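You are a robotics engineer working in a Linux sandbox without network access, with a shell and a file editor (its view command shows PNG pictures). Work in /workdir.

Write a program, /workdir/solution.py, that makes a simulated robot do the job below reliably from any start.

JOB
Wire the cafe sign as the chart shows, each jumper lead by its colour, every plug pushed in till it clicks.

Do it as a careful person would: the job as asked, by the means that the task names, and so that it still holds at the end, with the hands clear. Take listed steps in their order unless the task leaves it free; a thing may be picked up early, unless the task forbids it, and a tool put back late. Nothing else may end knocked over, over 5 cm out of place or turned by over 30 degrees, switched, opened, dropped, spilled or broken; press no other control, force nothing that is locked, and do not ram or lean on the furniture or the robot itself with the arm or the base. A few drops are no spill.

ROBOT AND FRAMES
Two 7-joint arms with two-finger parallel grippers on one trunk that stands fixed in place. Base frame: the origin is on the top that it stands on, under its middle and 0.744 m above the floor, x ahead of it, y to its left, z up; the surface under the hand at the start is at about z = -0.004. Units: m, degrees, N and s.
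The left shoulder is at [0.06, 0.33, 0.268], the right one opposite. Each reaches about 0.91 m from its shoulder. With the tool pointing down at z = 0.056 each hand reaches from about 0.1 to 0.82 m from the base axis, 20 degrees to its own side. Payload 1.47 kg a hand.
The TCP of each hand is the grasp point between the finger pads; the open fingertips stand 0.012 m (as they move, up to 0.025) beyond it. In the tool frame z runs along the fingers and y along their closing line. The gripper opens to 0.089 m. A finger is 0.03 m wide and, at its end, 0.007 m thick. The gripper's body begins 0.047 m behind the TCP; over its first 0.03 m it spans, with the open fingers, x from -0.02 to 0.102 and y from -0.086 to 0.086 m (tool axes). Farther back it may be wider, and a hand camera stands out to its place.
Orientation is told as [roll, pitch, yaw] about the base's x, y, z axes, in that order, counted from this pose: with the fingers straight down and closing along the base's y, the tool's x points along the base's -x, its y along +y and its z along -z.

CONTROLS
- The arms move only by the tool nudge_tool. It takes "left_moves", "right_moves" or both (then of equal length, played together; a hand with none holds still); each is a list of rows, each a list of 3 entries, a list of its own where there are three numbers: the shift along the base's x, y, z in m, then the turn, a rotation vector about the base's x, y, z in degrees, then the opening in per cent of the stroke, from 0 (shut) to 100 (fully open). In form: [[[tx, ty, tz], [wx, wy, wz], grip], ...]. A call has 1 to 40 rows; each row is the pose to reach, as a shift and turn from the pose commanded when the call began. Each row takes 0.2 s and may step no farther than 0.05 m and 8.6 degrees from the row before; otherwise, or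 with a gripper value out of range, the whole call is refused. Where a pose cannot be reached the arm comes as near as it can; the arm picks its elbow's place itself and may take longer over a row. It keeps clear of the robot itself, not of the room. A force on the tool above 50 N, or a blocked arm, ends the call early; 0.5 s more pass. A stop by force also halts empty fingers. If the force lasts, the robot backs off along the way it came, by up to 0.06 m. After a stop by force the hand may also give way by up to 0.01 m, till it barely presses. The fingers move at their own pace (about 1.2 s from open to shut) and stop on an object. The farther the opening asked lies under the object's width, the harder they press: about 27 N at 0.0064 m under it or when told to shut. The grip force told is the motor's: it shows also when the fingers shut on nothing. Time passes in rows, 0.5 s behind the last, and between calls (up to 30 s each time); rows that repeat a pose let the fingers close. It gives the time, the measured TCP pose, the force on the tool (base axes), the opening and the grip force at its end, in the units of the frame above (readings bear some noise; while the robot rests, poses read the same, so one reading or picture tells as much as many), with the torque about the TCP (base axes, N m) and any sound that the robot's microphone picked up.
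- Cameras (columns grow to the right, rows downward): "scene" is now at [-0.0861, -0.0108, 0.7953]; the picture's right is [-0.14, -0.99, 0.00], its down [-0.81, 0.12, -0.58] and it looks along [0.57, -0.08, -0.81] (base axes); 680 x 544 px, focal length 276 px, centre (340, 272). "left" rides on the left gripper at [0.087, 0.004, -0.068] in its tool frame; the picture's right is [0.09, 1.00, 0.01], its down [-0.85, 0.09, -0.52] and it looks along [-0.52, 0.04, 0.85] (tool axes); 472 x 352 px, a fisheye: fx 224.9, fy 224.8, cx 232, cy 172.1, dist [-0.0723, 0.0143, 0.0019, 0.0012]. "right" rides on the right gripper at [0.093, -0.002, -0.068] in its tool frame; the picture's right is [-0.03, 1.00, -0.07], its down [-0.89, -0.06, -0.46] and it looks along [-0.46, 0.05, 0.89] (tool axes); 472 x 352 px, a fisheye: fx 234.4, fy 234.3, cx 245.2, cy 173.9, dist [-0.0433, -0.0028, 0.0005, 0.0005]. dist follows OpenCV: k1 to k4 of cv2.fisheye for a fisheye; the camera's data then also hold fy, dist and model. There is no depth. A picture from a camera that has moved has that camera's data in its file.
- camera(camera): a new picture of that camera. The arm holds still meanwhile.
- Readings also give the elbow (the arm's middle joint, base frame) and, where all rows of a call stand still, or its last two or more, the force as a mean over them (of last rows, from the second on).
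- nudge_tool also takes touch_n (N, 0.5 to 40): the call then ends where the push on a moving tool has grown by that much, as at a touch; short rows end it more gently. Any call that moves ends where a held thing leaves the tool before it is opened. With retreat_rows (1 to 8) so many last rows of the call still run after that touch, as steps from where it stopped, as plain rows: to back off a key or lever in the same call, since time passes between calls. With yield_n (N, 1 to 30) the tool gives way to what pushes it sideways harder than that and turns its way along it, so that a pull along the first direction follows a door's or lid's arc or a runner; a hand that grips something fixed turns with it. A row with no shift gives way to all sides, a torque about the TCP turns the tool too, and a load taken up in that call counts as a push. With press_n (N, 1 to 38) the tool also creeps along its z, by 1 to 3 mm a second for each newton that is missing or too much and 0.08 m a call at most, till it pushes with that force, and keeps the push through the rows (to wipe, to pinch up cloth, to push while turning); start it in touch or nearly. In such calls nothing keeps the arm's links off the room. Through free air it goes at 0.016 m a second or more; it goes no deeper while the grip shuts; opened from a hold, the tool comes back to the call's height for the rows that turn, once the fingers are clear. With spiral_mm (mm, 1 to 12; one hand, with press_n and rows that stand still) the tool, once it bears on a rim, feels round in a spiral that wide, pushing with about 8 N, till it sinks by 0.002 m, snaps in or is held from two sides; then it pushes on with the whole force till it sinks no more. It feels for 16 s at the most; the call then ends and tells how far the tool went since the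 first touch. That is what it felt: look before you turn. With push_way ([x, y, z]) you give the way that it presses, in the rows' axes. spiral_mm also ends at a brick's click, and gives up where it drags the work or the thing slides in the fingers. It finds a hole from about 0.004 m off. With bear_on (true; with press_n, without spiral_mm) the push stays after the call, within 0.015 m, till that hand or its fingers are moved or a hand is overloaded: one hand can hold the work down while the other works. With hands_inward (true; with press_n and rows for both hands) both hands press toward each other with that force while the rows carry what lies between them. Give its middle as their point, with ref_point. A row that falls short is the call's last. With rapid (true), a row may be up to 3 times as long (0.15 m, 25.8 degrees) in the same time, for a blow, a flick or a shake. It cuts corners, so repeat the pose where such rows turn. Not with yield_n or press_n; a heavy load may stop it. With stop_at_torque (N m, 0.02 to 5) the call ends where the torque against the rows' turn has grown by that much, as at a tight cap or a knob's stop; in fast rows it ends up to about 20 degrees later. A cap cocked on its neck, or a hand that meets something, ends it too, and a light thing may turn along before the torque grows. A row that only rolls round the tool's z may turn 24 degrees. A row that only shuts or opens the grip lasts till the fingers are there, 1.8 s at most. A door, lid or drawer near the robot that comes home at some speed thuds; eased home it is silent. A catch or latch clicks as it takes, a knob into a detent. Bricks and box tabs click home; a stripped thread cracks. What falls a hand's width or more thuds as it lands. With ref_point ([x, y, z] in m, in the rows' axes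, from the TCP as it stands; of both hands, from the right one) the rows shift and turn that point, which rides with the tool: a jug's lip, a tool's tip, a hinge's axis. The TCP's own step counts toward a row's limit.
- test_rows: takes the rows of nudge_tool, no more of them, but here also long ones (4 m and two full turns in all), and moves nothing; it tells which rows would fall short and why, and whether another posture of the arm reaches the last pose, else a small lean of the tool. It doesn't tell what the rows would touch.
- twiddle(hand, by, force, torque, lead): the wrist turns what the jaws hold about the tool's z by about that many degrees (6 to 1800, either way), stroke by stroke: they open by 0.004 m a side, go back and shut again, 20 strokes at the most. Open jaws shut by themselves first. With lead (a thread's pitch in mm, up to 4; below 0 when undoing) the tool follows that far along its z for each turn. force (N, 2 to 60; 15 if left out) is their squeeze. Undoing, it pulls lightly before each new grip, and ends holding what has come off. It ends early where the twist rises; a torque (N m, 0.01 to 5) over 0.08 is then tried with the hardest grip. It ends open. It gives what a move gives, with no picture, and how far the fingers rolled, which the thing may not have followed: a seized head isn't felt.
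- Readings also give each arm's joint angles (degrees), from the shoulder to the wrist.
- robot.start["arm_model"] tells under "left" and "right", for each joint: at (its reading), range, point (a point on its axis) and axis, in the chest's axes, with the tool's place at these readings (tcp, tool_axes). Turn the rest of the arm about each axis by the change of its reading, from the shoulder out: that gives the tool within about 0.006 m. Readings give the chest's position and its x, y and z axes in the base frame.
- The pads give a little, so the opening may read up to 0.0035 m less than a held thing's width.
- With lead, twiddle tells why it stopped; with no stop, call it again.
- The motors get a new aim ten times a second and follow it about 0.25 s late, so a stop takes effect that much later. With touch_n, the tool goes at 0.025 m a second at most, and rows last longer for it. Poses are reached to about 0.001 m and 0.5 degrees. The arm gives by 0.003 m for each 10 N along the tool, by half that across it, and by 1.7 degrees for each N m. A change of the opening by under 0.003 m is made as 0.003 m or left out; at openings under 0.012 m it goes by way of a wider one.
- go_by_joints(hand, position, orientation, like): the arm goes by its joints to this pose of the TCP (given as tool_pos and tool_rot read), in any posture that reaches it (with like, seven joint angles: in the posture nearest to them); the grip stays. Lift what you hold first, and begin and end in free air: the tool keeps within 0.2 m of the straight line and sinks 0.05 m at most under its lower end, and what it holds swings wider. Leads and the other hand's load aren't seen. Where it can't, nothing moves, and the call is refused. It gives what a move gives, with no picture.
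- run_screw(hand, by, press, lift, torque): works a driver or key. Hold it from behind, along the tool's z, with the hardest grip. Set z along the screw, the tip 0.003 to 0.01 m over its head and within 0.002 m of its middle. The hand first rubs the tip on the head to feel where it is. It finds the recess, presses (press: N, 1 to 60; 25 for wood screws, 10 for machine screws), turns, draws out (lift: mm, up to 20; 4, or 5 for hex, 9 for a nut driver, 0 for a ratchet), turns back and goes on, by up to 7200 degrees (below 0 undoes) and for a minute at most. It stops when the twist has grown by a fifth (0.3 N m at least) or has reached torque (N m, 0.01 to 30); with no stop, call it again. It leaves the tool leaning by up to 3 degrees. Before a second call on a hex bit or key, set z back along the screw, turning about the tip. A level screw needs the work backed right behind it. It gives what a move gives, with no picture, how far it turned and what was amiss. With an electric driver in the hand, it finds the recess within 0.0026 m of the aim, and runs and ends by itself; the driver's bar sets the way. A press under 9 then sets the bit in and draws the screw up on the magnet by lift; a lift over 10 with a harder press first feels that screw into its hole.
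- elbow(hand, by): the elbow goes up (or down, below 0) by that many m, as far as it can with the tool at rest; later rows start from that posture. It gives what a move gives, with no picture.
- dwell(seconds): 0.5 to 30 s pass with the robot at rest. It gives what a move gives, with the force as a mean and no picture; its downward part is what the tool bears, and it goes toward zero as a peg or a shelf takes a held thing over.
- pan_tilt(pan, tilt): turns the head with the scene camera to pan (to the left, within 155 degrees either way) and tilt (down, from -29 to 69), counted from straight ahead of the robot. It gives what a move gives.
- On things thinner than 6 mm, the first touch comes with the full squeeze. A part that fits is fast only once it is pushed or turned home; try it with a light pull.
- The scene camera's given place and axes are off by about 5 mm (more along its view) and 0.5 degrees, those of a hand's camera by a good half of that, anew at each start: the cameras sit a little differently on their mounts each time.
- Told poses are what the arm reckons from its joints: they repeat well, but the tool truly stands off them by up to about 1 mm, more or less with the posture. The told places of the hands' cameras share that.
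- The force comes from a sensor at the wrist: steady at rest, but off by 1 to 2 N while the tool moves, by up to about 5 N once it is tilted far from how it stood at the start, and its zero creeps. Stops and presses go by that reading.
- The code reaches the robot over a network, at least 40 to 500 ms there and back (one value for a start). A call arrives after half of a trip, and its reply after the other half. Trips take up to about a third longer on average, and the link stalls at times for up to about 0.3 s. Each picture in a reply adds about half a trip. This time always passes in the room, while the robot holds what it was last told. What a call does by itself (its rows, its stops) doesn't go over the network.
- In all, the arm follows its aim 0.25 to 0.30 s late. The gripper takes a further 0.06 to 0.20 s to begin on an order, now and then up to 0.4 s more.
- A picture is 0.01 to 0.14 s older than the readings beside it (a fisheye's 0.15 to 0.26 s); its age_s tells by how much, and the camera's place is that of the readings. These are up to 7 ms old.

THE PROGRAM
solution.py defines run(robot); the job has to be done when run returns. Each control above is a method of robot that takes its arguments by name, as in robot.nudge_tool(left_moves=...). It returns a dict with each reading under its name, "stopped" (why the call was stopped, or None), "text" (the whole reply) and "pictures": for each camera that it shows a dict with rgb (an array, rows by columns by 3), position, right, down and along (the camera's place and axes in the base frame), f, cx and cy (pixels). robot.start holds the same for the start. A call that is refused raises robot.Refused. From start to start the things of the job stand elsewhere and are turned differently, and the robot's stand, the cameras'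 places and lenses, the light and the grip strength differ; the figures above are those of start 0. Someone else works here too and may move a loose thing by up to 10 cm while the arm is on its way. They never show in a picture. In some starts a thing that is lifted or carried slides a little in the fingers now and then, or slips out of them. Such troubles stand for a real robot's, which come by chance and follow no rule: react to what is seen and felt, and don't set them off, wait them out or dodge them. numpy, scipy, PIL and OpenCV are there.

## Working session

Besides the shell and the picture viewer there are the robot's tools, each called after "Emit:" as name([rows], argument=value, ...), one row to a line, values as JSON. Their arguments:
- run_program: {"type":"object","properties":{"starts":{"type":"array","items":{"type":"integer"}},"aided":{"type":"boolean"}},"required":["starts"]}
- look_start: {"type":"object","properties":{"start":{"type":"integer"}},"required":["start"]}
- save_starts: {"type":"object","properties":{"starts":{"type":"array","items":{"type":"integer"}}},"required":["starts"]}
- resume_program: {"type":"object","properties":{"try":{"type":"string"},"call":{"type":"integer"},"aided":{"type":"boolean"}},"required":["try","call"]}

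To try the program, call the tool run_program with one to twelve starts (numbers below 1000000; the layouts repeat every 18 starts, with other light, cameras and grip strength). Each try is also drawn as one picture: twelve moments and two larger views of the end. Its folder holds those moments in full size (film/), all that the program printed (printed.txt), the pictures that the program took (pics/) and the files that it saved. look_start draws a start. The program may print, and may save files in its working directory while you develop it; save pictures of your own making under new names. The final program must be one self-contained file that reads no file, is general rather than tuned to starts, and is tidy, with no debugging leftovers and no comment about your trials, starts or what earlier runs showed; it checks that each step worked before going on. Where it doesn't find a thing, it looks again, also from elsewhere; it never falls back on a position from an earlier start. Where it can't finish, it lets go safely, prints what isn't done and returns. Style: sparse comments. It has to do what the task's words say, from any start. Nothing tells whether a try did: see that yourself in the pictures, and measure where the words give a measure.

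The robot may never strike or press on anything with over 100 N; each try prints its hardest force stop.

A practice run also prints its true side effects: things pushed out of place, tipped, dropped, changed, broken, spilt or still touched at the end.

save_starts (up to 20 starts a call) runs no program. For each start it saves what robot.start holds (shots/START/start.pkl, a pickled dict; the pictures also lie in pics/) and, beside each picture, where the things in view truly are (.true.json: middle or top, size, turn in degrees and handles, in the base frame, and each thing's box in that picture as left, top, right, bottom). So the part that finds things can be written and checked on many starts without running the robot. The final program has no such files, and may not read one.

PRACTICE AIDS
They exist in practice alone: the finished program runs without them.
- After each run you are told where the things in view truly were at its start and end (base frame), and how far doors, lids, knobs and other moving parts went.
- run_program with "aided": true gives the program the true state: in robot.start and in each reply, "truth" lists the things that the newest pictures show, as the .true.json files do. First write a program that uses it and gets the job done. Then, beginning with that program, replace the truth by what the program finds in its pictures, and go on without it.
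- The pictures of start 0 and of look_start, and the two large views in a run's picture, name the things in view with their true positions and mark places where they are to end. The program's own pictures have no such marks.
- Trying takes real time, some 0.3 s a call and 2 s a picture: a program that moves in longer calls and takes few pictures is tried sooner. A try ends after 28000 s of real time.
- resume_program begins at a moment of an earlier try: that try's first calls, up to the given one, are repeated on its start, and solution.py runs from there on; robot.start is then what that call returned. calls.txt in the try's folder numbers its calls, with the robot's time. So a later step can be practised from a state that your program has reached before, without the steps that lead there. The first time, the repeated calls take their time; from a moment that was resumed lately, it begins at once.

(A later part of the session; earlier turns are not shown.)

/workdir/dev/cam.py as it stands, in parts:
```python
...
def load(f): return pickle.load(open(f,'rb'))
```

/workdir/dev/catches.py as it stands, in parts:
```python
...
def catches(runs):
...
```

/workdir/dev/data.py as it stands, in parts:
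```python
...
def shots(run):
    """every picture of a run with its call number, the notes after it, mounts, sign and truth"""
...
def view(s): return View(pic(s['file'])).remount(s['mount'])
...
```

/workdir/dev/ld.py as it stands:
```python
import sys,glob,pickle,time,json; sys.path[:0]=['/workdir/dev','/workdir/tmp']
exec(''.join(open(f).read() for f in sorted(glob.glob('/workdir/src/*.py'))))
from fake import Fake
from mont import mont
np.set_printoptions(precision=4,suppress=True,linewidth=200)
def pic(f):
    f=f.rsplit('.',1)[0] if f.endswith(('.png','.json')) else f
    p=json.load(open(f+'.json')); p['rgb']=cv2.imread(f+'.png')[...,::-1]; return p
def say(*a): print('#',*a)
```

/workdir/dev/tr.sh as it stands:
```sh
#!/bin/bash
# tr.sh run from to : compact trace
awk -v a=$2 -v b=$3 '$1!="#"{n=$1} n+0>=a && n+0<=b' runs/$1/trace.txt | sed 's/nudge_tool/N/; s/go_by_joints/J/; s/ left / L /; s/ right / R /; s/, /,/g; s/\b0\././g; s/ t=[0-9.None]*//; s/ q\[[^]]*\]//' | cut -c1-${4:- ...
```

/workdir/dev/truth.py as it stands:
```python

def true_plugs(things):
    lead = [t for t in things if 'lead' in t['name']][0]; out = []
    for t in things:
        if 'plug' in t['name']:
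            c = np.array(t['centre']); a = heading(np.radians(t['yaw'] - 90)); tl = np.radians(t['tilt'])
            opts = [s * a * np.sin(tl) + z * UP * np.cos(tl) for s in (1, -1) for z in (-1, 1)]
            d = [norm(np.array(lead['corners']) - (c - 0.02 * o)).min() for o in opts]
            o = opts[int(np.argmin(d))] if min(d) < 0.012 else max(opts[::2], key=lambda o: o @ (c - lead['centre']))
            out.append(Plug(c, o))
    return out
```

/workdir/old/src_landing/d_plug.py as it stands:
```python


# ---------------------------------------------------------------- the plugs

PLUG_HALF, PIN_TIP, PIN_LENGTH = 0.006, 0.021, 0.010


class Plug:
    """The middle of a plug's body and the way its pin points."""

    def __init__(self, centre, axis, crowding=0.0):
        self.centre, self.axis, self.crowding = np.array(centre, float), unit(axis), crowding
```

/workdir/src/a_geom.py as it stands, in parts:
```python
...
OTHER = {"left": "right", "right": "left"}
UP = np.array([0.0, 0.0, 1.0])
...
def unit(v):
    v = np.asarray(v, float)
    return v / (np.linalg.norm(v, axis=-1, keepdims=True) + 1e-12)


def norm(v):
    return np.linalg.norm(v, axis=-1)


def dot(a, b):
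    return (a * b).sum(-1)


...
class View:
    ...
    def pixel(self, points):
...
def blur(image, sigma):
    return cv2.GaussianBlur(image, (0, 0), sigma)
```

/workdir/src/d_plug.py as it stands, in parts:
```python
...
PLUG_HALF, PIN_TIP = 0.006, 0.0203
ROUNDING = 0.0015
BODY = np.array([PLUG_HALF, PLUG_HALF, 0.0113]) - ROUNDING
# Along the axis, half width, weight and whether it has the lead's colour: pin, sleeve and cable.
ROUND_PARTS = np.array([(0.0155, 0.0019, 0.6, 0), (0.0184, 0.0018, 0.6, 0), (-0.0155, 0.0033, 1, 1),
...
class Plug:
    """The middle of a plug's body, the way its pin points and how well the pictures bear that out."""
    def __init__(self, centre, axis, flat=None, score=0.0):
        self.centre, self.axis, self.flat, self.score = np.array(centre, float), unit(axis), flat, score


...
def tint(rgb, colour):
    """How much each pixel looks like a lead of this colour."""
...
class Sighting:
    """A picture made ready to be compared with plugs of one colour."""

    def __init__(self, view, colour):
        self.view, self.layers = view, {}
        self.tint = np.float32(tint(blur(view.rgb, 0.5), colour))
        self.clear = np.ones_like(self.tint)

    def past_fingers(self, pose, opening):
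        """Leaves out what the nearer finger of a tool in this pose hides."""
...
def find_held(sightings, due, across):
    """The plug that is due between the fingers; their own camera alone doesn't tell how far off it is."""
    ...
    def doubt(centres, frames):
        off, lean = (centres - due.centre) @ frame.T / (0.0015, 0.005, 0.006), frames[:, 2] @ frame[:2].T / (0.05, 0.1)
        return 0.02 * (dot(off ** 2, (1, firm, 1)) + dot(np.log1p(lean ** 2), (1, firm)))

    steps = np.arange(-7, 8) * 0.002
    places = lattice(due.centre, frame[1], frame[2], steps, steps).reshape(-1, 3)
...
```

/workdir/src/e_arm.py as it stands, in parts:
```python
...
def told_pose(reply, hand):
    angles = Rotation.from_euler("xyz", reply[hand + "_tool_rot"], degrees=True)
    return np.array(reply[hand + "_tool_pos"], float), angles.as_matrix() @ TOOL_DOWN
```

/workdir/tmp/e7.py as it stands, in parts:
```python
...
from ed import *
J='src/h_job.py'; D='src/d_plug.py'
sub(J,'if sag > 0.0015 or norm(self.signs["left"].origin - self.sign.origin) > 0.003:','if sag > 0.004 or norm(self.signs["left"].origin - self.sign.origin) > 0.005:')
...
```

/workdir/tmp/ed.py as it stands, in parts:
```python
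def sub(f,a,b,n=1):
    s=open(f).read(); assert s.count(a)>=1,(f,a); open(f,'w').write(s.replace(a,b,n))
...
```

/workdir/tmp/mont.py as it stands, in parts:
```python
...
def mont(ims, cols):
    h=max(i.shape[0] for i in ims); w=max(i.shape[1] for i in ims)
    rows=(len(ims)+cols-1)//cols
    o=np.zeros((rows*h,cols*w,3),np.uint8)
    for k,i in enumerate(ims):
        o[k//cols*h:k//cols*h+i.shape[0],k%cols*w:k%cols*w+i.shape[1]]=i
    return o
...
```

```bash
cd /workdir && cat src/b_sign.py src/c_chart.py; ls runs | tail -30; cat dev/rep.py dev/pics.py
```

```text
# ---------------------------------------------------------------- the sign

LETTER_ROW = {"C": -0.1296, "A": -0.0432, "F": 0.0432, "E": 0.1296}
FLASHER_ROW = {"IN": -0.0600, "1": -0.0149, "2": 0.0236, "3": 0.0620, "4": 0.1005}
SOCKETS = {"SUPPLY": (0.0470, -0.1396, 0),
           **{"FLASHER " + name: (0.0709, v, 0) for name, v in FLASHER_ROW.items()},
           **{"LETTER " + name: (-0.0300, v, 0) for name, v in LETTER_ROW.items()}}
SIGN_HEIGHT, PRINT_LEVEL = 0.0475, -0.0006
# Lowest and highest corner in the sign's frame.
BLOCKS = {"base": ((-0.139, -0.182, -SIGN_HEIGHT), (0.139, 0.182, -0.030)),
          "letters": ((-0.129, -0.167, -SIGN_HEIGHT), (-0.012, 0.167, 0)),
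          "flasher": ((0.042, -0.084, -SIGN_HEIGHT), (0.113, 0.121, 0)),
          "supply": ((0.022, -0.171, -SIGN_HEIGHT), (0.127, -0.104, 0))}


class Sign:
    """The sign's board: the middle of its top, its turn and its size."""

    def __init__(self, origin, yaw, scale=1.0):
        self.origin, self.yaw, self.scale = np.array(origin, float), yaw, scale
        self.axes = turn(yaw * UP)

    def place(self, local):
        return self.origin + self.scale * np.asarray(local, float) @ self.axes.T

    def local(self, point):
        return (point - self.origin) @ self.axes / self.scale

    def moved(self, shift, angle):
        return Sign(self.place(shift), self.yaw + angle, self.scale)

    def socket(self, name):
        return self.place(SOCKETS[name])

    def boxes(self):
        return [(self.place(np.add(low, high) / 2), self.axes, self.scale * np.subtract(high, low) / 2)
                for low, high in BLOCKS.values()]


def within(name, u, v, margin=0.0):
    low, high = BLOCKS[name]
    return (u > low[0] + margin) & (u < high[0] - margin) & (v > low[1] + margin) & (v < high[1] - margin)


def sign_shade(u, v):
    """How light the sign's top is at these places of its frame."""
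    shade = np.full(u.shape, 0.2, np.float32)
    shade[within("flasher", u, v)] = 0.8
    shade[within("supply", u, v)] = 0.7
    for middle in LETTER_ROW.values():
        shade[(abs(u + 0.087) < 0.040) & (abs(v - middle) < 0.0355)] = 1.0
        shade[(abs(u + 0.087) < 0.031) & (abs(v - middle) < 0.014)] = 0.45
        shade[np.hypot(u + 0.030, v - middle) < 0.009] = 0.9
    return shade


def find_sign(view, table=-0.005):
    """The sign's rough place in one picture, and how well it matches."""
    step = 0.003
    best = (-1.0, None)
    pattern = sign_shade(*np.meshgrid(np.arange(-45, 42) * step, np.arange(-58, 59) * step, indexing="ij"))
    pattern = blur(pattern, 0.8)
    rows, columns = np.arange(-105, 106) * step, np.arange(-150, 151) * step
    for yaw in np.radians(np.arange(-36, 36.1, 1.5)):
        grid = lattice(np.array([0.48, 0, table + SIGN_HEIGHT]), heading(yaw), heading(yaw + np.pi / 2), rows, columns)
        match = cv2.matchTemplate(view.sample(grid).min(-1), pattern, cv2.TM_CCOEFF_NORMED)
        _, score, _, (j, i) = cv2.minMaxLoc(match)
        if score > best[0]:
            best = (score, Sign(grid[i + 45, j + 58], yaw))
    return best[1], best[0]



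def dark_dots(view, sign):
    """The places of hole-sized dark dots in the plane of the sign's top."""
    step = 0.0006
    grid = lattice(sign.origin, *sign.axes.T[:2], np.arange(-0.15, 0.19, step), np.arange(-0.26, 0.26, step))
    disc = blur(np.float32(np.hypot(*np.mgrid[-11:12, -11:12]) * step > 0.003), 1.6)
    match = cv2.matchTemplate(np.pad(view.sample(grid).mean(-1), 11, "edge"), disc, cv2.TM_CCOEFF_NORMED)
    i, j = np.nonzero(((match == ndimage.maximum_filter(match, 9)) & (match > 0.6) & view.sees(grid, 6))[1:-1, 1:-1])
    i, j = i + 1, j + 1
    dots = grid[i, j]
    for (di, dj), axis in zip(((1, 0), (0, 1)), sign.axes.T):
        before, after = match[i - di, j - dj], match[i + di, j + dj]
        dots += np.outer(step * (after - before) / (4 * match[i, j] - 2 * before - 2 * after + 1e-9), axis)
    return dots


def spot_holes(view, sign):
    """The pixels of the sockets' holes that a picture shows, by name."""
    dots = dark_dots(view, sign)
    if len(dots) < 5:
        return {}
    rays = sign.place(list(SOCKETS.values())) - view.eye
    due = view.eye + rays * (dots[0, 2] - view.eye[2]) / rays[:, 2:]
    seen, due = dots @ (1, 1j, 0), due @ (1, 1j, 0)
    best = (0, None, None)
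    for a, b in itertools.combinations(due, 2):
        stretch = (seen[None, :] - seen[:, None]) / (b - a)
        for i, j in zip(*np.nonzero(abs(stretch - 1) < 0.13)):
            miss = abs((seen[i] + stretch[i, j] * (due - a))[:, None] - seen)
            score = np.maximum(1 - (miss.min(1) / 0.003) ** 2, 0).sum()
            if score > best[0]:
                best = (score, miss.argmin(1), miss.min(1))
    if best[0] < 4.5:
        return {}
    return {name: view.pixel(dots[k]) for name, k, miss in zip(SOCKETS, *best[1:]) if miss < 0.0025}


def fit_sign(sign, sightings):
    """The sign's place and the error of a camera's mount, from that camera's views and their holes."""
    def moved(x):
        return Sign(sign.origin + x[:3], sign.yaw + x[3], sign.scale + x[4])

    def misses(x):
        rows = [x / np.array([0.02] * 3 + [0.05] * 2 + [0.003] * 3 + [0.006] * 3 + [0.0002] * 3 * len(sightings))]
        for (view, holes), sag in zip(sightings, x[11:].reshape(-1, 3)):
            places = moved(x).place([SOCKETS[name] for name in holes]) + sag
            rows.append((view.remount(x[5:11]).pixel(places) - list(holes.values())).ravel() / 0.15)
        return np.concatenate(rows)

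    fit = least_squares(misses, np.zeros(11 + 3 * len(sightings)), x_scale=0.003)
    fit = least_squares(misses, fit.x, x_scale=0.003, loss="soft_l1", f_scale=2)
    return moved(fit.x), fit.x[5:11], np.abs(fit.x[11:]).max()


class Face:
    """The print on the sign's top, by which the sign is known again when plugs hide its holes."""

    def __init__(self, views, sign):
        pictures, seen = zip(*(self.flatten(view, sign, 0) for view in views))
        u, v = np.mgrid[-150:150, -192:192] / 1000 + 0.0005
        self.tops = np.float32(sum(within(name, u, v, 0.002) for name in ("letters", "flasher", "supply")))
        levels = np.array([picture[self.tops * part > 0].mean(0) for picture, part in zip(pictures, seen)])
        pictures = np.ma.array(pictures - (levels - levels.mean(0))[:, None, None])
        pictures[np.array(seen) == 0] = np.ma.masked
        self.picture = np.float32(np.ma.median(pictures, 0).filled(levels.mean()))

    @staticmethod
    def flatten(view, sign, reach):
        """A logarithmic picture of the plane of the sign's top with a pixel for each millimetre, and what of it is in view."""
        u, v = np.mgrid[-150 - reach:150 + reach, -192 - reach:192 + reach] / 1000 + 0.0005
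        grid = sign.place(np.dstack([u, v, np.full_like(u, PRINT_LEVEL)]))
        return np.log(view.sample(grid) + 25), np.float32(view.sees(grid, 6))

    def bare(self, sign):
        """The sign without leads, seen from a metre above."""
        return View({"rgb": np.exp(self.picture) - 25, "position": sign.place(UP), "right": sign.axes[:, 1],
                     "down": sign.axes[:, 0], "along": -UP, "f": 1000, "cx": 191.5, "cy": 149.5})

    def locate(self, sightings, step, reach, angles):
        """How far the sign has shifted and turned, in its own frame, from where it is due in each view; and the match."""
        def shrunk(image):
            return cv2.resize(image, None, fx=1 / step, fy=1 / step, interpolation=cv2.INTER_AREA)

        def relief(picture, part):
            shade, part = shrunk(picture.min(-1)), shrunk(part)
            return np.clip(blur(shade, 0.9) - blur(shade, 3), -0.15, 0.15) * part, part

        def overlap(image, pattern):
            return cv2.matchTemplate(image, pattern, cv2.TM_CCORR)

        pictures = [relief(*self.flatten(view, sign, reach)) for view, sign in sightings]
        total, squares, seen = np.sum([(picture, picture ** 2, part) for picture, part in pictures], 0)
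        own, matches = relief(self.picture, self.tops), []
        for angle in angles:
            size = own[0].shape[::-1]
            matrix = cv2.getRotationMatrix2D(((size[0] - 1) / 2, (size[1] - 1) / 2), angle, 1)
            pattern, tops = (cv2.warpAffine(layer, matrix, size) for layer in own)
            matches.append(overlap(total, pattern) / np.sqrt((overlap(squares, tops) + 5) * (overlap(seen, pattern ** 2) + 5)))
        matches = np.array(matches)
        peaks = ndimage.label(matches > 0.9 * matches.max(), np.ones((3, 3, 3)))[0]
        k, i, j = ndimage.center_of_mass((matches - 0.9 * matches.max()) * (peaks == peaks.flat[matches.argmax()]))
        shift = np.array([step * i - reach, step * j - reach, 0]) / 1000
        return shift, np.radians(np.interp(k, range(len(angles)), angles)), matches.max()

# ---------------------------------------------------------------- the chart

CHART_WIDTH, CHART_HEIGHT, CHART_DEPTH, CHART_LEAN = 0.42, 0.30, 0.19, np.radians(29)


class Chart:
    """The chart's panel: the middle of its lower edge and its turn."""

    def __init__(self, origin, yaw):
        self.origin, self.yaw = np.array(origin, float), yaw
        self.ahead, self.across = heading(yaw), heading(yaw + np.pi / 2)
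        self.rise = UP * np.cos(CHART_LEAN) - self.ahead * np.sin(CHART_LEAN)

    def place(self, across, up):
        return self.origin + across * self.across + up * self.rise

    def boxes(self):
        panel = np.column_stack([self.across, self.rise, np.cross(self.across, self.rise)])
        return [(self.place(0, CHART_HEIGHT / 2), panel, np.array([CHART_WIDTH / 2, CHART_HEIGHT / 2, 0.004])),
                (self.origin - 0.15 * self.ahead + 0.1 * UP, turn(self.yaw * UP), np.array([0.04, 0.14, 0.1]))]


def find_chart(view, table=-0.005):
    """The chart's rough place from its outline as the head sees it, and the outline's strength."""
    shade = blur(np.log(view.rgb.min(-1) + 25), 1.0)
    slopes = [cv2.Sobel(shade, cv2.CV_32F, 1, 0) / 8, cv2.Sobel(shade, cv2.CV_32F, 0, 1) / 8]
    spots = np.array(list(itertools.product(np.arange(0.19, 0.38, 0.004), np.arange(-0.18, 0.18, 0.004), [table])))
    along = np.linspace(0.04, 0.96, 16)[:, None]
    best = (-1.0, None)
    for yaw in np.radians(np.arange(-30, 30.1, 1.0)):
        shape = Chart([0, 0, 0], yaw)
        top, foot = shape.place(0, CHART_HEIGHT), -CHART_DEPTH * shape.ahead
        half = shape.across * CHART_WIDTH / 2
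        score = 0
        for a, b in ((top - half, top + half), (top + half, half), (-half, top - half), (half, -half),
                     (foot - half, foot + half)):
            points = spots[:, None] + a + along * (b - a)
            way = unit(view.pixel(spots + b) - view.pixel(spots + a))
            gx, gy = (view.sample(points, s) for s in slopes)
            score = score + np.abs(np.clip(gx * way[:, 1:] - gy * way[:, :1], -0.1, 0.1).mean(1))
        if score.max() > best[0]:
            best = (score.max(), Chart(spots[score.argmax()], yaw))
    return best[1], best[0]



def lettering(text):
    sheet = Image.new("L", (900, 140))
    ImageDraw.Draw(sheet).text((10, 5), text, 255, ImageFont.load_default(100), stroke_width=3)
    return np.float32(sheet.crop(sheet.getbbox()))


def likeness(ink, name):
    """How well the ink of a box on the chart, at 2 pixels a millimetre, spells a name."""
    def match(image, shape, scale):
        shape = np.pad(cv2.resize(shape, None, fx=scale, fy=0.76 * scale, interpolation=cv2.INTER_AREA), 3)
        return cv2.matchTemplate(image, blur(shape, 1.2), cv2.TM_CCOEFF_NORMED).max()

    whole, last = lettering(name), lettering(name[-1])
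    scales = np.array([206, 214, 222]) / whole.shape[1]
    return max(match(ink, whole, s) for s in scales) + max(match(ink[:, -54:], last, s) for s in scales)


def read_chart(view, chart):
    """The chart's rows as (colour, socket, socket), if they can be made out."""
    rows, columns = np.arange(0.265, 0.03, -0.001), np.arange(-0.11, 0.11, 0.001)
    middle = view.sample(lattice(chart.origin, chart.rise, chart.across, rows, columns))
    middle /= np.percentile(middle, 70, (0, 1))
    labels, count = ndimage.label(ndimage.binary_opening(np.ptp(middle, axis=-1) > 0.22, np.ones((4, 4))))
    bars = [np.nonzero(labels == k + 1) for k in range(count)]
    bars = [(i, j) for i, j in bars if 115 < np.ptp(j) < 155]
    colours, drawn, seen = ["white"] * 5, [], []
    for i, j in bars:
        row = int(np.clip(round((0.236 - rows[i].mean()) / 0.0435), 0, 4))
        colours[row] = min(COLOURS, key=lambda name: norm(np.median(middle[i, j], 0) - COLOURS[name]))
        line = np.polyfit(columns[j], rows[i], 1)
        for end, across in ((-0.067, columns[j].min()), (0.067, columns[j].max())):
            drawn.append((end, -0.0435 * row, 1))
            seen.append(chart.place(across, np.polyval(line, across)))
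    if set(colours) != set(COLOURS):
        return None
    across, up, origin = np.linalg.lstsq(drawn, seen)[0]
    scores = []
    for row, side in itertools.product(range(5), (-1, 1)):
        box = origin + 0.131 * side * across + (0.0065 - 0.0435 * row) * up
        ink = -view.sample(lattice(box, up, across, np.arange(26, -27, -1) / 2000, np.arange(-120, 121) / 2000)).mean(-1)
        scores.append([likeness(ink, name) for name in SOCKETS])
    order = linear_sum_assignment(scores, maximize=True)[1]
    if min(score[k] for score, k in zip(scores, order)) < 0.9:
        return None
    names = [list(SOCKETS)[k] for k in order]
    return list(zip(colours, names[::2], names[1::2]))
014_start12
014_start2
014_start3
014_start4
014_start5
014_start7
014_start8
015_start10
016_start1
017_start0
017_start13
017_start6
018_start0
018_start13
018_start15
018_start6
019_start0
019_start13
019_start15
019_start6
020_start13
020_start15
020_start16
020_start17
020_start5
020_start6
021_start1003
021_start2003
021_start3007
021_start4005
# compact report of perception against truth
import sys,pickle,re,numpy as np
np.set_printoptions(precision=1,suppress=True)
def f(v): return '['+' '.join(f'{x:.0f}' if abs(x)>=10 else f'{x:.1f}' for x in v)+']'
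only=[a[2:] for a in sys.argv[1:] if a.startswith('--')]
for run in [a for a in sys.argv[1:] if not a.startswith('--')]:
    log={n:rep for n,_,_,rep in pickle.load(open(f'{run}/log.pkl','rb'))}; n=0; c=None; print('\n==',run,end='')
    def true(p):
        for k in (n,n-1):
            T=[t for t in (log[k].get('truth') or [] if isinstance(log[k],dict) else []) if t['name']==c+' jumper plug']
            if T:
                t=min(T,key=lambda t:np.linalg.norm(t['centre']-p)); return f(1000*(p-t['centre']))+f"T{t['tilt']}"
        return '?'
    for l in open(f'{run}/trace.txt'):
        if l[0].isdigit(): n=int(l.split()[0]); continue
        w=l.split(); A=[np.array(eval(x)) for x in re.findall(r'\[[-0-9., e]+\]',l)]
        if len(w)<2: continue
        if w[1]=='colour': c=w[2]
        if only and c not in only: continue
        if w[1]=='colour': print(f'\n{c}@{n}',end='')
        elif w[1]=='lying' and w[3]=='0.02' and A: print(' hover',true(A[0]),end='')
        elif w[1]=='hang' and w[3]!='2': print(f' HANG{true(A[1])} t{np.degrees(np.arccos(-A[2][2])):.0f} s{float(w[-1]):.2f}',end='')
        elif w[1]=='held': print(f' held{w[3][0]}{true(A[0])}t{np.degrees(np.arccos(min(1,-A[1][2]))):.0f}s{100*float(w[-1]):.0f}',end='')
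        elif w[1]=='approach' and (float(w[2]) or float(w[3])): print(f' tw{float(w[2]):.1f}az{float(w[3]):.1f}/{float(w[4]):.2f}',end='')
        elif w[1]=='touch' and A and (float(w[2])>-0.002 or abs(A[0]).max()>0.001): print(f' touch{1000*float(w[2]):.1f}{f(1000*A[0][:2])}',end='')
        elif w[1]=='follow' and (float(w[2])<0.55 or float(w[3])>0.002): print(' FOLLOW',*w[2:],end='')
        elif 'REFUSED' in l: print(' REFUSED',end=''); n=int(w[1])
        elif w[1]=='push': print(f' {{{w[2][:1]}{w[4] if w[3]=="stage" else ""} {A[-1][2]:.0f}N',end='')
        elif w[1]=='peck': print(f(A[-1])+'}',end='')
        elif 'Trouble:' in l or 'Error' in l or w[1]=='trouble': print(f' !!{n}',l.strip()[-90:],end='')
print()
# pics.py run scale cols call... : montage of the pictures taken at these calls
exec(open('/workdir/dev/data.py').read())
S=shots('runs/'+sys.argv[1]); sc=float(sys.argv[2]); ims=[]
for n in map(int,sys.argv[4:]):
    s=min(S,key=lambda s:abs(s['n']-n)); im=cv2.resize(cv2.imread(s['file']),None,fx=sc,fy=sc,interpolation=cv2.INTER_CUBIC); cv2.putText(im,f"{s['n']} {s['hand']}",(3,14),0,0.5,(0,255,255),1); ims.append(im)
cv2.imwrite('tmp/v.png',mont(ims,int(sys.argv[3])))
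```

```bash
cd /workdir && cat dev/data.py && cat > tmp/an.py <<'EOF'
exec(open('/workdir/dev/data.py').read())
C=pickle.load(open('tmp/catches.pkl','rb'))
np.set_printoptions(precision=0,suppress=True,linewidth=200)
rows=[]
for c in C:
    p,A=c['pose']; cen,ax=c['plug']
    out=unit(A[:,0]*(1,1,0)); lat=np.cross(UP,out)
    F=np.column_stack([out,lat,UP])
    cab=c['cable']; 
    if norm(cab[0]-c['true'])>norm(cab[-1]-c['true']): cab=cab[::-1]
    rows.append((1000*norm(c['after']-c['true']),c['run'][5:],c['n'],c['hand'][0],c['colour'][0],ax@out,ax@lat,1000*(cab-c['true'])@F,1000*(c['after']-c['true'])@F))
rows.sort(key=lambda r:-r[5])
for r in rows[:45]: print(f"{r[0]:4.0f} {r[1]:14s} {r[2]:4d} {r[3]}{r[4]} {r[5]:5.2f} {r[6]:5.2f}",' '.join(str(x) for x in r[7]),r[8])
print([ (round(r[0]),round(r[5],2)) for r in rows[45:] if r[0]>4])
EOF
python3 tmp/an.py
```

```text
exec(open('/workdir/dev/ld.py').read()); exec(open('/workdir/dev/truth.py').read())
import re,os
def shots(run):
    """every picture of a run with its call number, the notes after it, mounts, sign and truth"""
    log=pickle.load(open(run+'/log.pkl','rb')); files=[f for f in sorted(glob.glob(run+'/pics/*.png'),key=lambda f:int(os.path.basename(f).split('_')[0])) if '/000_' not in f]
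    lines=open(run+'/trace.txt').read().split('\n'); mount={}; signs={}; notes={}; n=0
    for l in lines:
        m=re.match(r'# sign (\w+) (\[.*?\]) (\S+) (\S+) (\[.*?\])',l)
        if m: mount[m[1]]=np.array(eval(m[5])); signs[m[1]]=Sign(eval(m[2]),float(m[3]),float(m[4]))
        if l.startswith('#'): notes.setdefault(n,[]).append(l[2:])
        elif l[:1].isdigit(): n=int(l.split()[0])
    out=[]; st={}; files=iter(files)
    for n,name,kw,rep in log:
        if isinstance(rep,str): continue
        st={**st,**rep}
        if name=='camera':
            f=next(files); h=kw['camera']
            out.append(dict(n=n,file=f,hand=h,notes=notes.get(n,[]),later=notes.get(n+1,[]),mount=mount.get(h,np.zeros(6)),sign=signs.get(h),state=st,truth=rep.get('truth') or []))
    return out
def view(s): return View(pic(s['file'])).remount(s['mount'])
def tplugs(s,c):
    t=[x for x in s['truth'] if x['name'].startswith(c)]
    return true_plugs(t) if any('lead' in x['name'] for x in t) else []
  32 019_start0      701 lw  0.54  0.20 [-8. -8. 35.] [ 8. 14. 91.] [-35.  40. 206.] [-35.  40. 206.] [-32.  -0.  -5.]
   4 020_start16     345 ly  0.25  0.29 [ -8. -11.  34.] [11. -9. 90.] [-28.  33. 197.] [-28.  32. 200.] [-4.  1.  0.]
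   1 019_start0      714 lw  0.23  0.26 [-9. -8. 35.] [11. 11. 91.] [-26.  38. 208.] [-26.  38. 208.] [-1. -0.  0.]
  19 021_start2003  1026 lw  0.22  0.58 [ -3. -23.  44.] [ -0. -20.  32.] [-35.  17. 204.] [-35.  17. 204.] [-19.   2.  -1.]
   0 021_start3007   493 lb  0.21  0.30 [ -8. -10.  35.] [10. -4. 96.] [-25.  39. 210.] [-25.  39. 210.] [0. 0. 0.]
   0 021_start4005   308 lg  0.21  0.24 [-6. -7. 31.] [ 7. 10. 99.] [-40.  31. 212.] [-40.  31. 212.] [0. 0. 0.]
   0 020_start6      535 lb  0.20  0.26 [-9. -7. 36.] [ 4. -1. 93.] [-28.  38. 212.] [-28.  38. 212.] [0. 0. 0.]
   0 019_start0      335 rg  0.18 -0.17 [-5.  5. 35.] [  7.   3. 164.] [-13. -50. 199.] [-13. -50. 199.] [0. 0. 0.]
   0 020_start13    1940 rw  0.17 -0.25 [-6.  9. 34.] [ 10.  -3. 169.] [-24. -48. 197.] [-24. -48. 197.] [0. 0. 0.]
   1 020_start15     211 ly  0.17  0.22 [-6. -7. 35.] [10. -2. 91.] [-15.  53. 203.] [-15.  53. 203.] [-0.  1.  0.]
   0 021_start4005   515 lw  0.17  0.18 [ 1. -7. 32.] [-4. 16. 95.] [-51.   0. 216.] [-51.   0. 216.] [0. 0. 0.]
  21 020_start6      308 lg  0.17 -0.06 [-6.  1. 28.] [ 20.  46. 213.] [ 20.  46. 213.] [15. -6. 95.] [-21.   4.   0.]
  19 020_start6      295 lg  0.17 -0.05 [-6.  1. 28.] [ 19.  48. 213.] [ 19.  48. 213.] [14. -5. 96.] [-18.   5.   0.]
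   0 020_start16     699 rw  0.16 -0.15 [-17.   5. 101.] [ 10.  -4. 168.] [-22. -44. 199.] [-23. -42. 203.] [0. 0. 0.]
   1 019_start0      598 lb  0.16  0.22 [-7. -7. 36.] [10. -2. 96.] [-32.  42. 207.] [-32.  42. 207.] [-0.  1.  0.]
   0 020_start6      619 lw  0.16  0.20 [-7. -6. 37.] [  9.  11. 104.] [-25.  43. 216.] [-25.  43. 216.] [0. 0. 0.]
  21 021_start2003   532 lw  0.15 -0.00 [-3. -0. 25.] [  8.  50. 216.] [  8.  50. 216.] [14. -1. 99.] [-20.   6.  -2.]
  21 020_start6      321 lg  0.15 -0.05 [-6.  2. 28.] [ 20.  46. 214.] [ 20.  46. 214.] [15. -5. 96.] [-20.   4.   1.]
   0 020_start17     414 lb  0.14  0.31 [-7. -9. 35.] [10. -5. 96.] [-29.  38. 209.] [-29.  38. 209.] [0. 0. 0.]
   0 020_start16     608 lb  0.14  0.26 [-7. -9. 35.] [12. -3. 94.] [-30.  41. 205.] [-30.  41. 205.] [0. 0. 0.]
  20 020_start6      334 lg  0.14 -0.05 [-6.  2. 28.] [ 19.  45. 214.] [ 19.  45. 214.] [14. -5. 96.] [-19.   4.   0.]
   0 019_start0      234 ly  0.14  0.18 [-6. -5. 36.] [14. -5. 92.] [-18.  51. 201.] [-18.  51. 201.] [0. 0. 0.]
   0 021_start2003   326 lg  0.14  0.37 [ -5. -13.  35.] [  4.  19. 101.] [-46.  21. 204.] [-46.  21. 204.] [0. 0. 0.]
   0 020_start15     309 rg  0.14 -0.13 [-5.  3. 36.] [  3.   0. 170.] [-12. -51. 201.] [-12. -51. 201.] [0. 0. 0.]
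   0 020_start17     214 ly  0.14  0.20 [-5. -7. 36.] [13. -3. 92.] [-21.  49. 203.] [-21.  49. 203.] [0. 0. 0.]
  13 020_start17     496 lw  0.13 -0.06 [-4.  2. 28.] [ 16.  49. 216.] [ 16.  49. 216.] [  8.  -2. 107.] [-13.   4.   0.]
   0 020_start17     313 rg  0.13 -0.15 [-4.  5. 37.] [  7.   2. 169.] [-13. -48. 199.] [-13. -48. 199.] [0. 0. 0.]
   0 020_start16     685 lw  0.12  0.11 [-4. -3. 32.] [12. 12. 95.] [-10.  54. 210.] [-10.  54. 210.] [0. 0. 0.]
   0 021_start2003   419 rb  0.11 -0.00 [-19.  -4. 100.] [-2.  1. 24.] [  4. -50. 218.] [  4. -50. 218.] [0. 0. 0.]
   0 020_start16     478 rg  0.11 -0.19 [-4.  5. 36.] [  7.   1. 167.] [-11. -50. 197.] [-11. -50. 197.] [0. 0. 0.]
  14 021_start3007   325 lg  0.10  0.01 [-3. -1. 28.] [  6.  52. 209.] [  6.  52. 209.] [ 17.  -1. 100.] [-13.   4.  -4.]
   0 021_start4005   414 lb  0.10  0.29 [-5. -9. 36.] [-38.  37. 205.] [-38.  37. 205.] [12.  4. 95.] [0. 0. 0.]
   0 021_start3007   107 lr  0.10  0.32 [-45.  17. 214.] [ -5. -11.  35.] [ 5. 13. 92.] [-45.  17. 214.] [0. 0. 0.]
   0 020_start6      120 rr  0.08  0.25 [13.  4. 92.] [-3. -8. 36.] [-27.  46. 206.] [-27.  46. 206.] [0. 0. 0.]
   0 020_start13     318 rg  0.08 -0.12 [-3.  4. 36.] [-3.  4. 31.] [-16. -50. 199.] [-16. -50. 199.] [0. 0. 0.]
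   0 020_start6      348 rg  0.07 -0.17 [-5.  5. 36.] [  6.  12. 169.] [ -5. -44. 195.] [ -5. -44. 195.] [0. 0. 0.]
   0 021_start2003   235 ly  0.07  0.28 [-3. -9. 37.] [ 7.  6. 94.] [-22.  47. 208.] [-22.  47. 208.] [0. 0. 0.]
   0 021_start1003   117 rr  0.06  0.31 [12. 11. 93.] [-4. -9. 34.] [-28.  47. 201.] [-28.  47. 201.] [0. 0. 0.]
   0 021_start3007   586 lw  0.06  0.04 [-3. -1. 28.] [ -4.  51. 214.] [ -4.  51. 214.] [13.  5. 94.] [0. 0. 0.]
   0 019_start13      96 rr  0.06  0.31 [13. 10. 93.] [ -2. -10.  34.] [-28.  48. 199.] [-28.  48. 199.] [0. 0. 0.]
   0 021_start3007   601 rw  0.06 -0.23 [-3.  7. 36.] [  8.  -2. 170.] [-43. -28. 198.] [-43. -28. 198.] [0. 0. 0.]
   2 020_start16     464 lg  0.05 -0.01 [-1.  0. 24.] [  8.  56. 210.] [  8.  56. 210.] [16.  2. 94.] [-1.  2.  0.]
   0 021_start2003   118 rr  0.05  0.30 [11.  2. 94.] [-1. -9. 36.] [-27.  38. 212.] [-27.  38. 212.] [0. 0. 0.]
   0 020_start13     118 rr  0.04  0.31 [12. 11. 93.] [ -3. -10.  34.] [-29.  49. 199.] [-29.  49. 199.] [0. 0. 0.]
   0 020_start17     510 rw  0.04 -0.14 [  1.   8. 167.] [  2.   8. 158.] [-29. -40. 195.] [-29. -40. 195.] [0. 0. 0.]
[]
```

```bash
cd /workdir && python3 dev/rep.py runs/021_start2003 --white | sed 's/{[^}]*}/./g' | cut -c1-1800; grep -n "held white" runs/021_start2003/trace.txt | head -3; dev/tr.sh 021_start2003 533 540 220; for r in runs/02*; do python3 dev/rep.py $r | grep -o "^[a-z]*@\|held[^ ]* [^ ]* [^ ]*" | tr '\n' ' ' | sed 's/\([a-z]*@\)/\n\1/g' | sed 's/held.\[[^]]*\]T[0-9]*t[0-9]*s//g'; done | sort | awk '{k=$1; $1=""; a[k]=a[k] " |" $0} END{for(k in a) print k,a[k]}'
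```

```text
== runs/021_start2003
white@498 hover [-3.1 0.4 -0.3]T90 HANG[-0.1 -1.6 -1.4]T5 t9 s0.45 tw0.0az0.3/-0.02 HANG[0.1 -0.6 -0.9]T11 t10 s0.65 heldl[15 14 -1.5]T5t0s2 heldr[0.0 -0.4 -1.5]T2t1s27 . heldl[16 15 -1.2]T4t1s9 . . . heldl[18 19 -9.4]T58t7s25 . . heldl[17 19 -9.4]T64t1s20 . . !!988 # trouble the plug doesn't click in tw0.9az0.0/-0.22 HANG[-17 -33 -11]T35 t38 s0.31 heldl[-12 -12 -9.0]T4t1s16 heldr[0.3 0.1 -1.2]T2t1s22 . . . heldl[-12 -13 -9.7]T3t0s32 . . heldl[-13 -13 -15]T2t1s25 . . heldl[-12 -13 -16]T2t0s30 . . !!1290 # trouble the plug doesn't click in tw0.9az-0.3/-0.41 tw0.0az-0.3/-0.48 HANG[-0.1 0.1 -2.7]T37 t38 s0.38 heldl[-0.8 -0.1 -1.2]T1t2s27 heldr[0.0 -0.8 -1.0]T2t2s24 . . heldl[0.2 -0.2 -0.7]T3t0s-0 .
696:# held white left [0.5502, 0.0586, 0.1335] [-0.0045, 0.0021, -1.0] [0.5501, 0.0591, 0.1319] [-0.0004, 0.0035, -1.0] 0.0211
703:# held white right [0.417, 0.0926, 0.1305] [-0.0038, -0.0101, -0.9999] [0.4177, 0.0919, 0.1319] [0.0032, 0.0045, -1.0] 0.271
728:# held white left [0.5496, 0.0586, 0.1338] [-0.0031, 0.01, -0.9999] [0.5495, 0.0588, 0.1325] [0.007, 0.0011, -1.0] 0.0851
533 N L  [.439,.0199,.2208] [-.1,-29.5,-135.0] F[.6,.1,.8] op .04 g0.0 | [.395,.069,.402]y-135t47 [.423,.011,.197]y-162t7
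534 N L  [.4372,.0191,.2202] [.3,-29.3,-135.3] F[.6,.0,.6] op .04 g0.1 | [.395,.069,.402]y-135t47 [.417,.008,.197]y-162t5
535 N L  [.4373,.0192,.2202] [.4,-29.3,-135.3] F[.6,-.1,.5] op .0132 g28.2 | [.395,.069,.402]y-135t47 [.42,.002,.197]y-140t4
536 N L  [.4458,.0299,.2292] [-.4,-38.1,-134.5] F[.1,-.4,.8] op .0132 g27.8 | [.395,.069,.402]y-135t47 [.426,.01,.21]y-139t5
537 N L  [.4781,.0618,.4165] [.0,.1,-135.1] F[.3,.2,.2] op .0132 g28.5 | [.416,.049,.211]y-135t44 [.47,.055,.384]y-141t33
538 N R  [.4071,.0572,.2275] [-.1,-45.9,-45.3] F[-2.2,.0,-.5] op .04 g0.1 | [.417,.039,.205]y-47t11 [.469,.055,.384]y-141t33
539 N R  [.3354,-.0126,.2595] [.2,-38.1,-44.7] F[-2.2,-.3,-.8] op .04 g0.1 | [.417,.039,.205]y-47t11 [.469,.055,.384]y-141t33
540 dwell None  | [.417,.039,.205]y-47t11 [.469,.055,.384]y-140t33
  |
green@  | 24 29 45 41 29 61 | 35 46 46 58 | 41 45 44 | 46 38 46 | 47 55 56 66 | 47 58 49 44 52 | 48 53 58 | 50 57 61 | 57 58 69
red@  | 53 61 60 62 | 57 61 63 | 59 63 62 | 61 55 69 | 61 56 67 | 61 59 62 | 66 66 69 | 71 52 75 | 71 62 82
blue@  | | 47 44 56 | 48 46 62 | 52 56 68 | 55 59 67 | 58 54 70 | 59 47 69 67 65 | 59 51 75 | 60 60 71
yellow@  | 44 52 62 | 46 26 53 | 50 55 53 | 52 54 63 | 52 56 53 | 53 54 60 | 53 56 58 | 58 58 68 | 59 55 65
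white@  | 2 27 9 25 20 16 22 32 25 30 27 24 -0 | 22 15 1 | 27 27 28 | 28 24 19 | 28 27 12 | 33 24 5 | 36 35 24 | 38 24 14 | 47 23 24
```

```bash
cd /workdir && cat > tmp/w.py <<'EOF'
exec(open('/workdir/dev/data.py').read())
ims=[]
for run in sys.argv[1:]:
    S=shots('runs/'+run); k=0
    for i,s in enumerate(S):
        N=[x for x in s['notes']+s['later'] if x.startswith('held white')]
        if N and S[i-1]['n']==s['n']-1 and k<3:
            k+=1
            A=[np.array(eval(x)) for x in re.findall(r'\[[-0-9., e]+\]',N[0])]
            for t in (S[i-1],s):
                v=view(t); u=v.pixel(A[2]); im=cv2.imread(t['file'])
                c=cv2.getRectSubPix(im,(130,130),tuple(map(float,u))); c=cv2.resize(c,None,fx=1.7,fy=1.7,interpolation=cv2.INTER_CUBIC)
                cv2.putText(c,f"{run[9:]} {t['n']} {float(N[0].split()[-1]):.2f}",(3,14),0,0.45,(0,0,255),1); ims.append(c)
cv2.imwrite('tmp/v.png',mont(ims,6))
EOF
python3 tmp/w.py 021_start2003 021_start1003 021_start3007 021_start4005 020_start15
```

```text
(no output)
```

View /workdir/tmp/v.png

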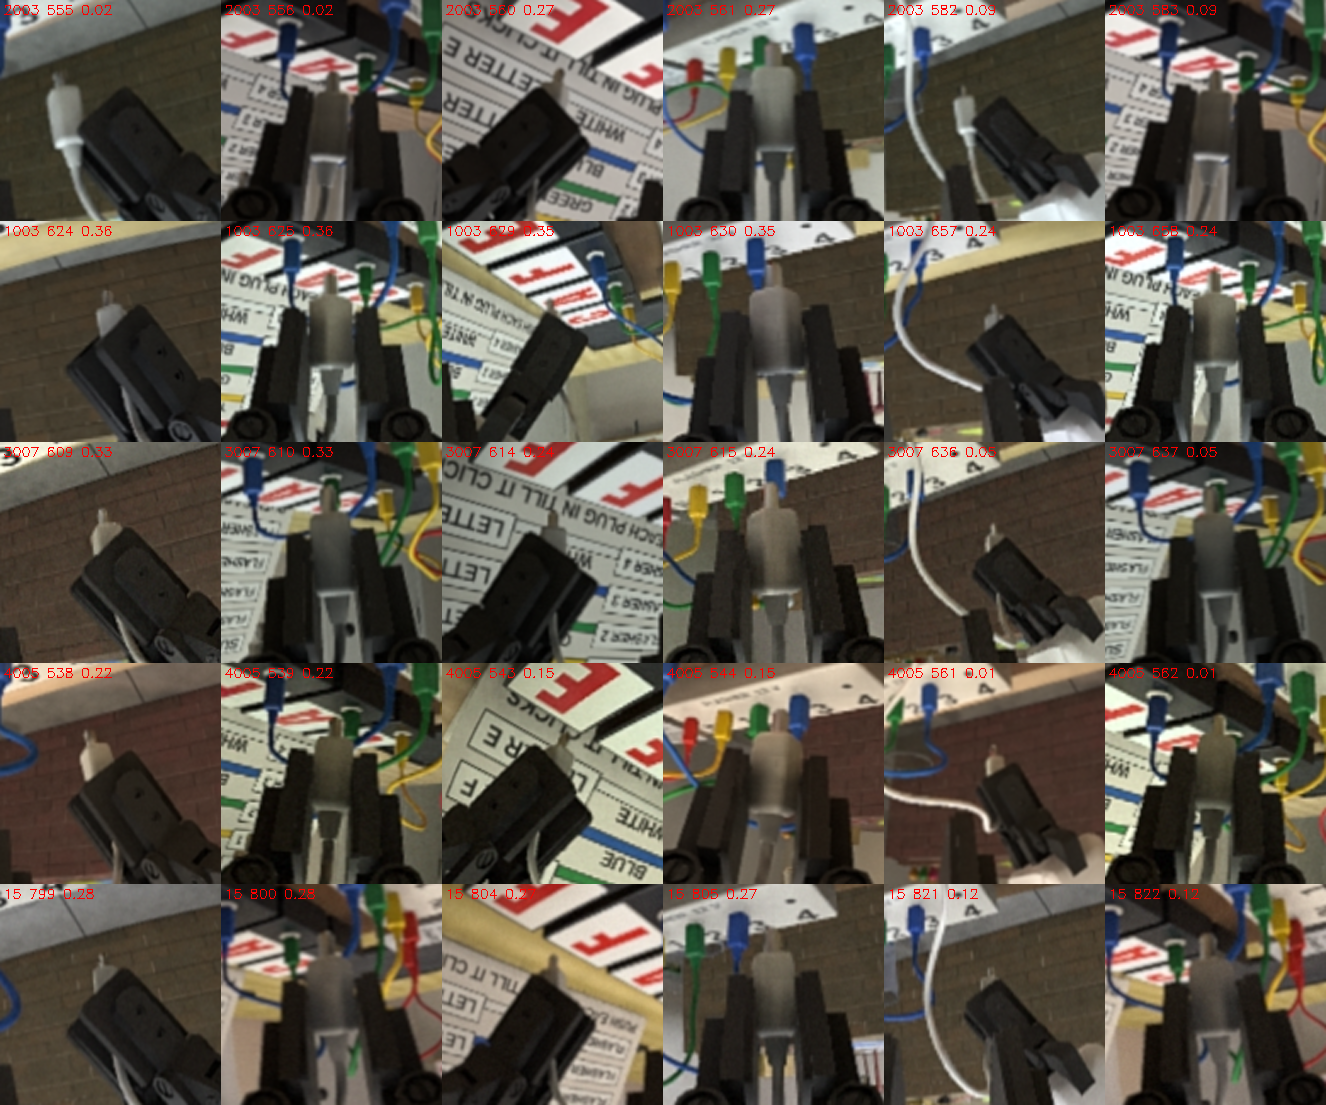

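```bash
cd /workdir && cat tmp/ed.py dev/ld.py && cat > dev/t_held.py <<'EOF'
# offline: find_held on all logged checks
exec(open('/workdir/dev/data.py').read())
import time
cols=sys.argv[1].split(',')
for run in sys.argv[2:]:
    S=shots(run); print(run[5:],end=': ')
    for i,s in enumerate(S):
        N=[x for x in s['notes']+s['later'] if x.startswith('held')]
        if not (N and S[i-1]['n']==s['n']-1) or N[0].split()[1] not in cols: continue
        c,h=N[0].split()[1:3]; o=S[i-1]
        A=[np.array(eval(x)) for x in re.findall(r'\[[-0-9., e]+\]',N[0])]
        pose=told_pose(s['state'],h); both=0.009<s['state'][OTHER[h]+'_opening']<0.021
        sg=[Sighting(view(s),c,SHADE)]
        if both:
            v=view(o); v.eye=v.eye+s['sign'].origin-o['sign'].origin
            sg.append(Sighting(v,c).past_fingers(pose,s['state'][h+'_opening']))
        p=find_held(sg,Plug(A[2],A[3]),pose[1][:,1])
        T=[t for t in s['truth']+o['truth'] if t['name']==c+' jumper plug']
        t=min(T,key=lambda t:norm(t['centre']-p.centre))
        out=unit(pose[1][:,0]*(1,1,0)); F=np.column_stack([out,np.cross(UP,out),UP])
        e=1000*(p.centre-t['centre'])@F
        print(f"{c[0]}{len(sg)}[{e[0]:.0f} {e[2]:.0f}]T{t['tilt']}t{np.degrees(np.arccos(min(1,-p.axis[2]))):.0f}s{100*p.score:.0f}",end=' ',flush=True)
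    print()
EOF
python3 - <<'EOF'
exec(open('/workdir/tmp/ed.py').read())
sub('src/d_plug.py','''    def __init__(self, view, colour):
        self.view, self.layers = view, {}
        self.tint = np.float32(tint(blur(view.rgb, 0.5), colour))''','''    def __init__(self, view, colour, light=1.0):
        self.view, self.layers = view, {}
        self.tint = np.float32(tint(blur(view.rgb, 0.5) / light, colour))''')
sub('src/d_plug.py','''ROUNDING = 0.0015
''','''ROUNDING = 0.0015
SHADE = 0.5
''')
sub('src/d_plug.py','''        return 0.02 * (dot(off ** 2, (1, firm, 1)) + dot(np.log1p(lean ** 2), (1, firm)))

    steps = np.arange(-7, 8) * 0.002''','''        return 0.02 * (off[:, 0] ** 2 + dot(np.log1p(np.hstack([off[:, 1:], lean]) ** 2), (1.5 * firm, 1.5, 1, firm)))

    steps = np.arange(-13, 14) * 0.002''')
EOF
(python3 dev/t_held.py white runs/021* > tmp/o1 &  python3 dev/t_held.py white runs/020* runs/019_start0 > tmp/o2; wait; cat tmp/o1 tmp/o2)
```

```text
def sub(f,a,b,n=1):
    s=open(f).read(); assert s.count(a)>=1,(f,a); open(f,'w').write(s.replace(a,b,n))
def swap(f,start,end,new):
    s=open(f).read(); i=s.index(start); j=s.index(end,i+1) if end else len(s); open(f,'w').write(s[:i]+new+s[j:])
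import sys,glob,pickle,time,json; sys.path[:0]=['/workdir/dev','/workdir/tmp']
exec(''.join(open(f).read() for f in sorted(glob.glob('/workdir/src/*.py'))))
from fake import Fake
from mont import mont
np.set_printoptions(precision=4,suppress=True,linewidth=200)
def pic(f):
    f=f.rsplit('.',1)[0] if f.endswith(('.png','.json')) else f
    p=json.load(open(f+'.json')); p['rgb']=cv2.imread(f+'.png')[...,::-1]; return p
def say(*a): print('#',*a)
021_start1003: w2[-1 -2]T0t0s48 w2[-2 -2]T1t0s40 w1[-0 -2]T0t0s40 
021_start2003: w2[0 -1]T5t3s49 w2[-0 -1]T2t1s32 w1[21 3]T4t3s42 w1[26 -9]T58t1s26 w1[25 -10]T64t2s17 w2[0 -1]T4t1s38 w2[-1 -1]T2t1s29 w1[-18 -10]T3t0s50 w1[-18 -6]T2t1s49 w1[-17 -6]T2t0s49 w2[-0 -1]T1t2s40 w2[-0 -1]T2t2s32 w1[0 0]T3t0s27 
021_start3007: w2[-1 -1]T2t7s47 w2[-2 -3]T0t1s28 w1[-0 1]T3t8s35 
021_start4005: w2[-1 -1]T13t5s23 w2[4 29]T3t4s28 w1[-1 2]T7t1s12 
020_start13: w2[-0 1]T1t1s48 w2[1 -5]T0t3s25 w1[0 0]T1t2s32 
020_start15: w2[1 0]T4t2s37 w2[0 1]T1t1s37 w1[2 -0]T6t1s33 
020_start16: w2[1 -1]T1t6s31 w2[-0 -1]T3t2s31 w1[1 -1]T6t0s36 
020_start17: w2[0 -1]T3t2s49 w2[-1 -1]T4t1s24 w1[0 -1]T3t0s50 
020_start5: 
020_start6: w2[1 -1]T0t2s57 w2[1 -1]T2t2s23 w1[0 1]T2t0s42 
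019_start0: w2[-1 -0]T1t9s19 w2[2 -0]T1t1s13 w1[0 29]T0t1s8 
```

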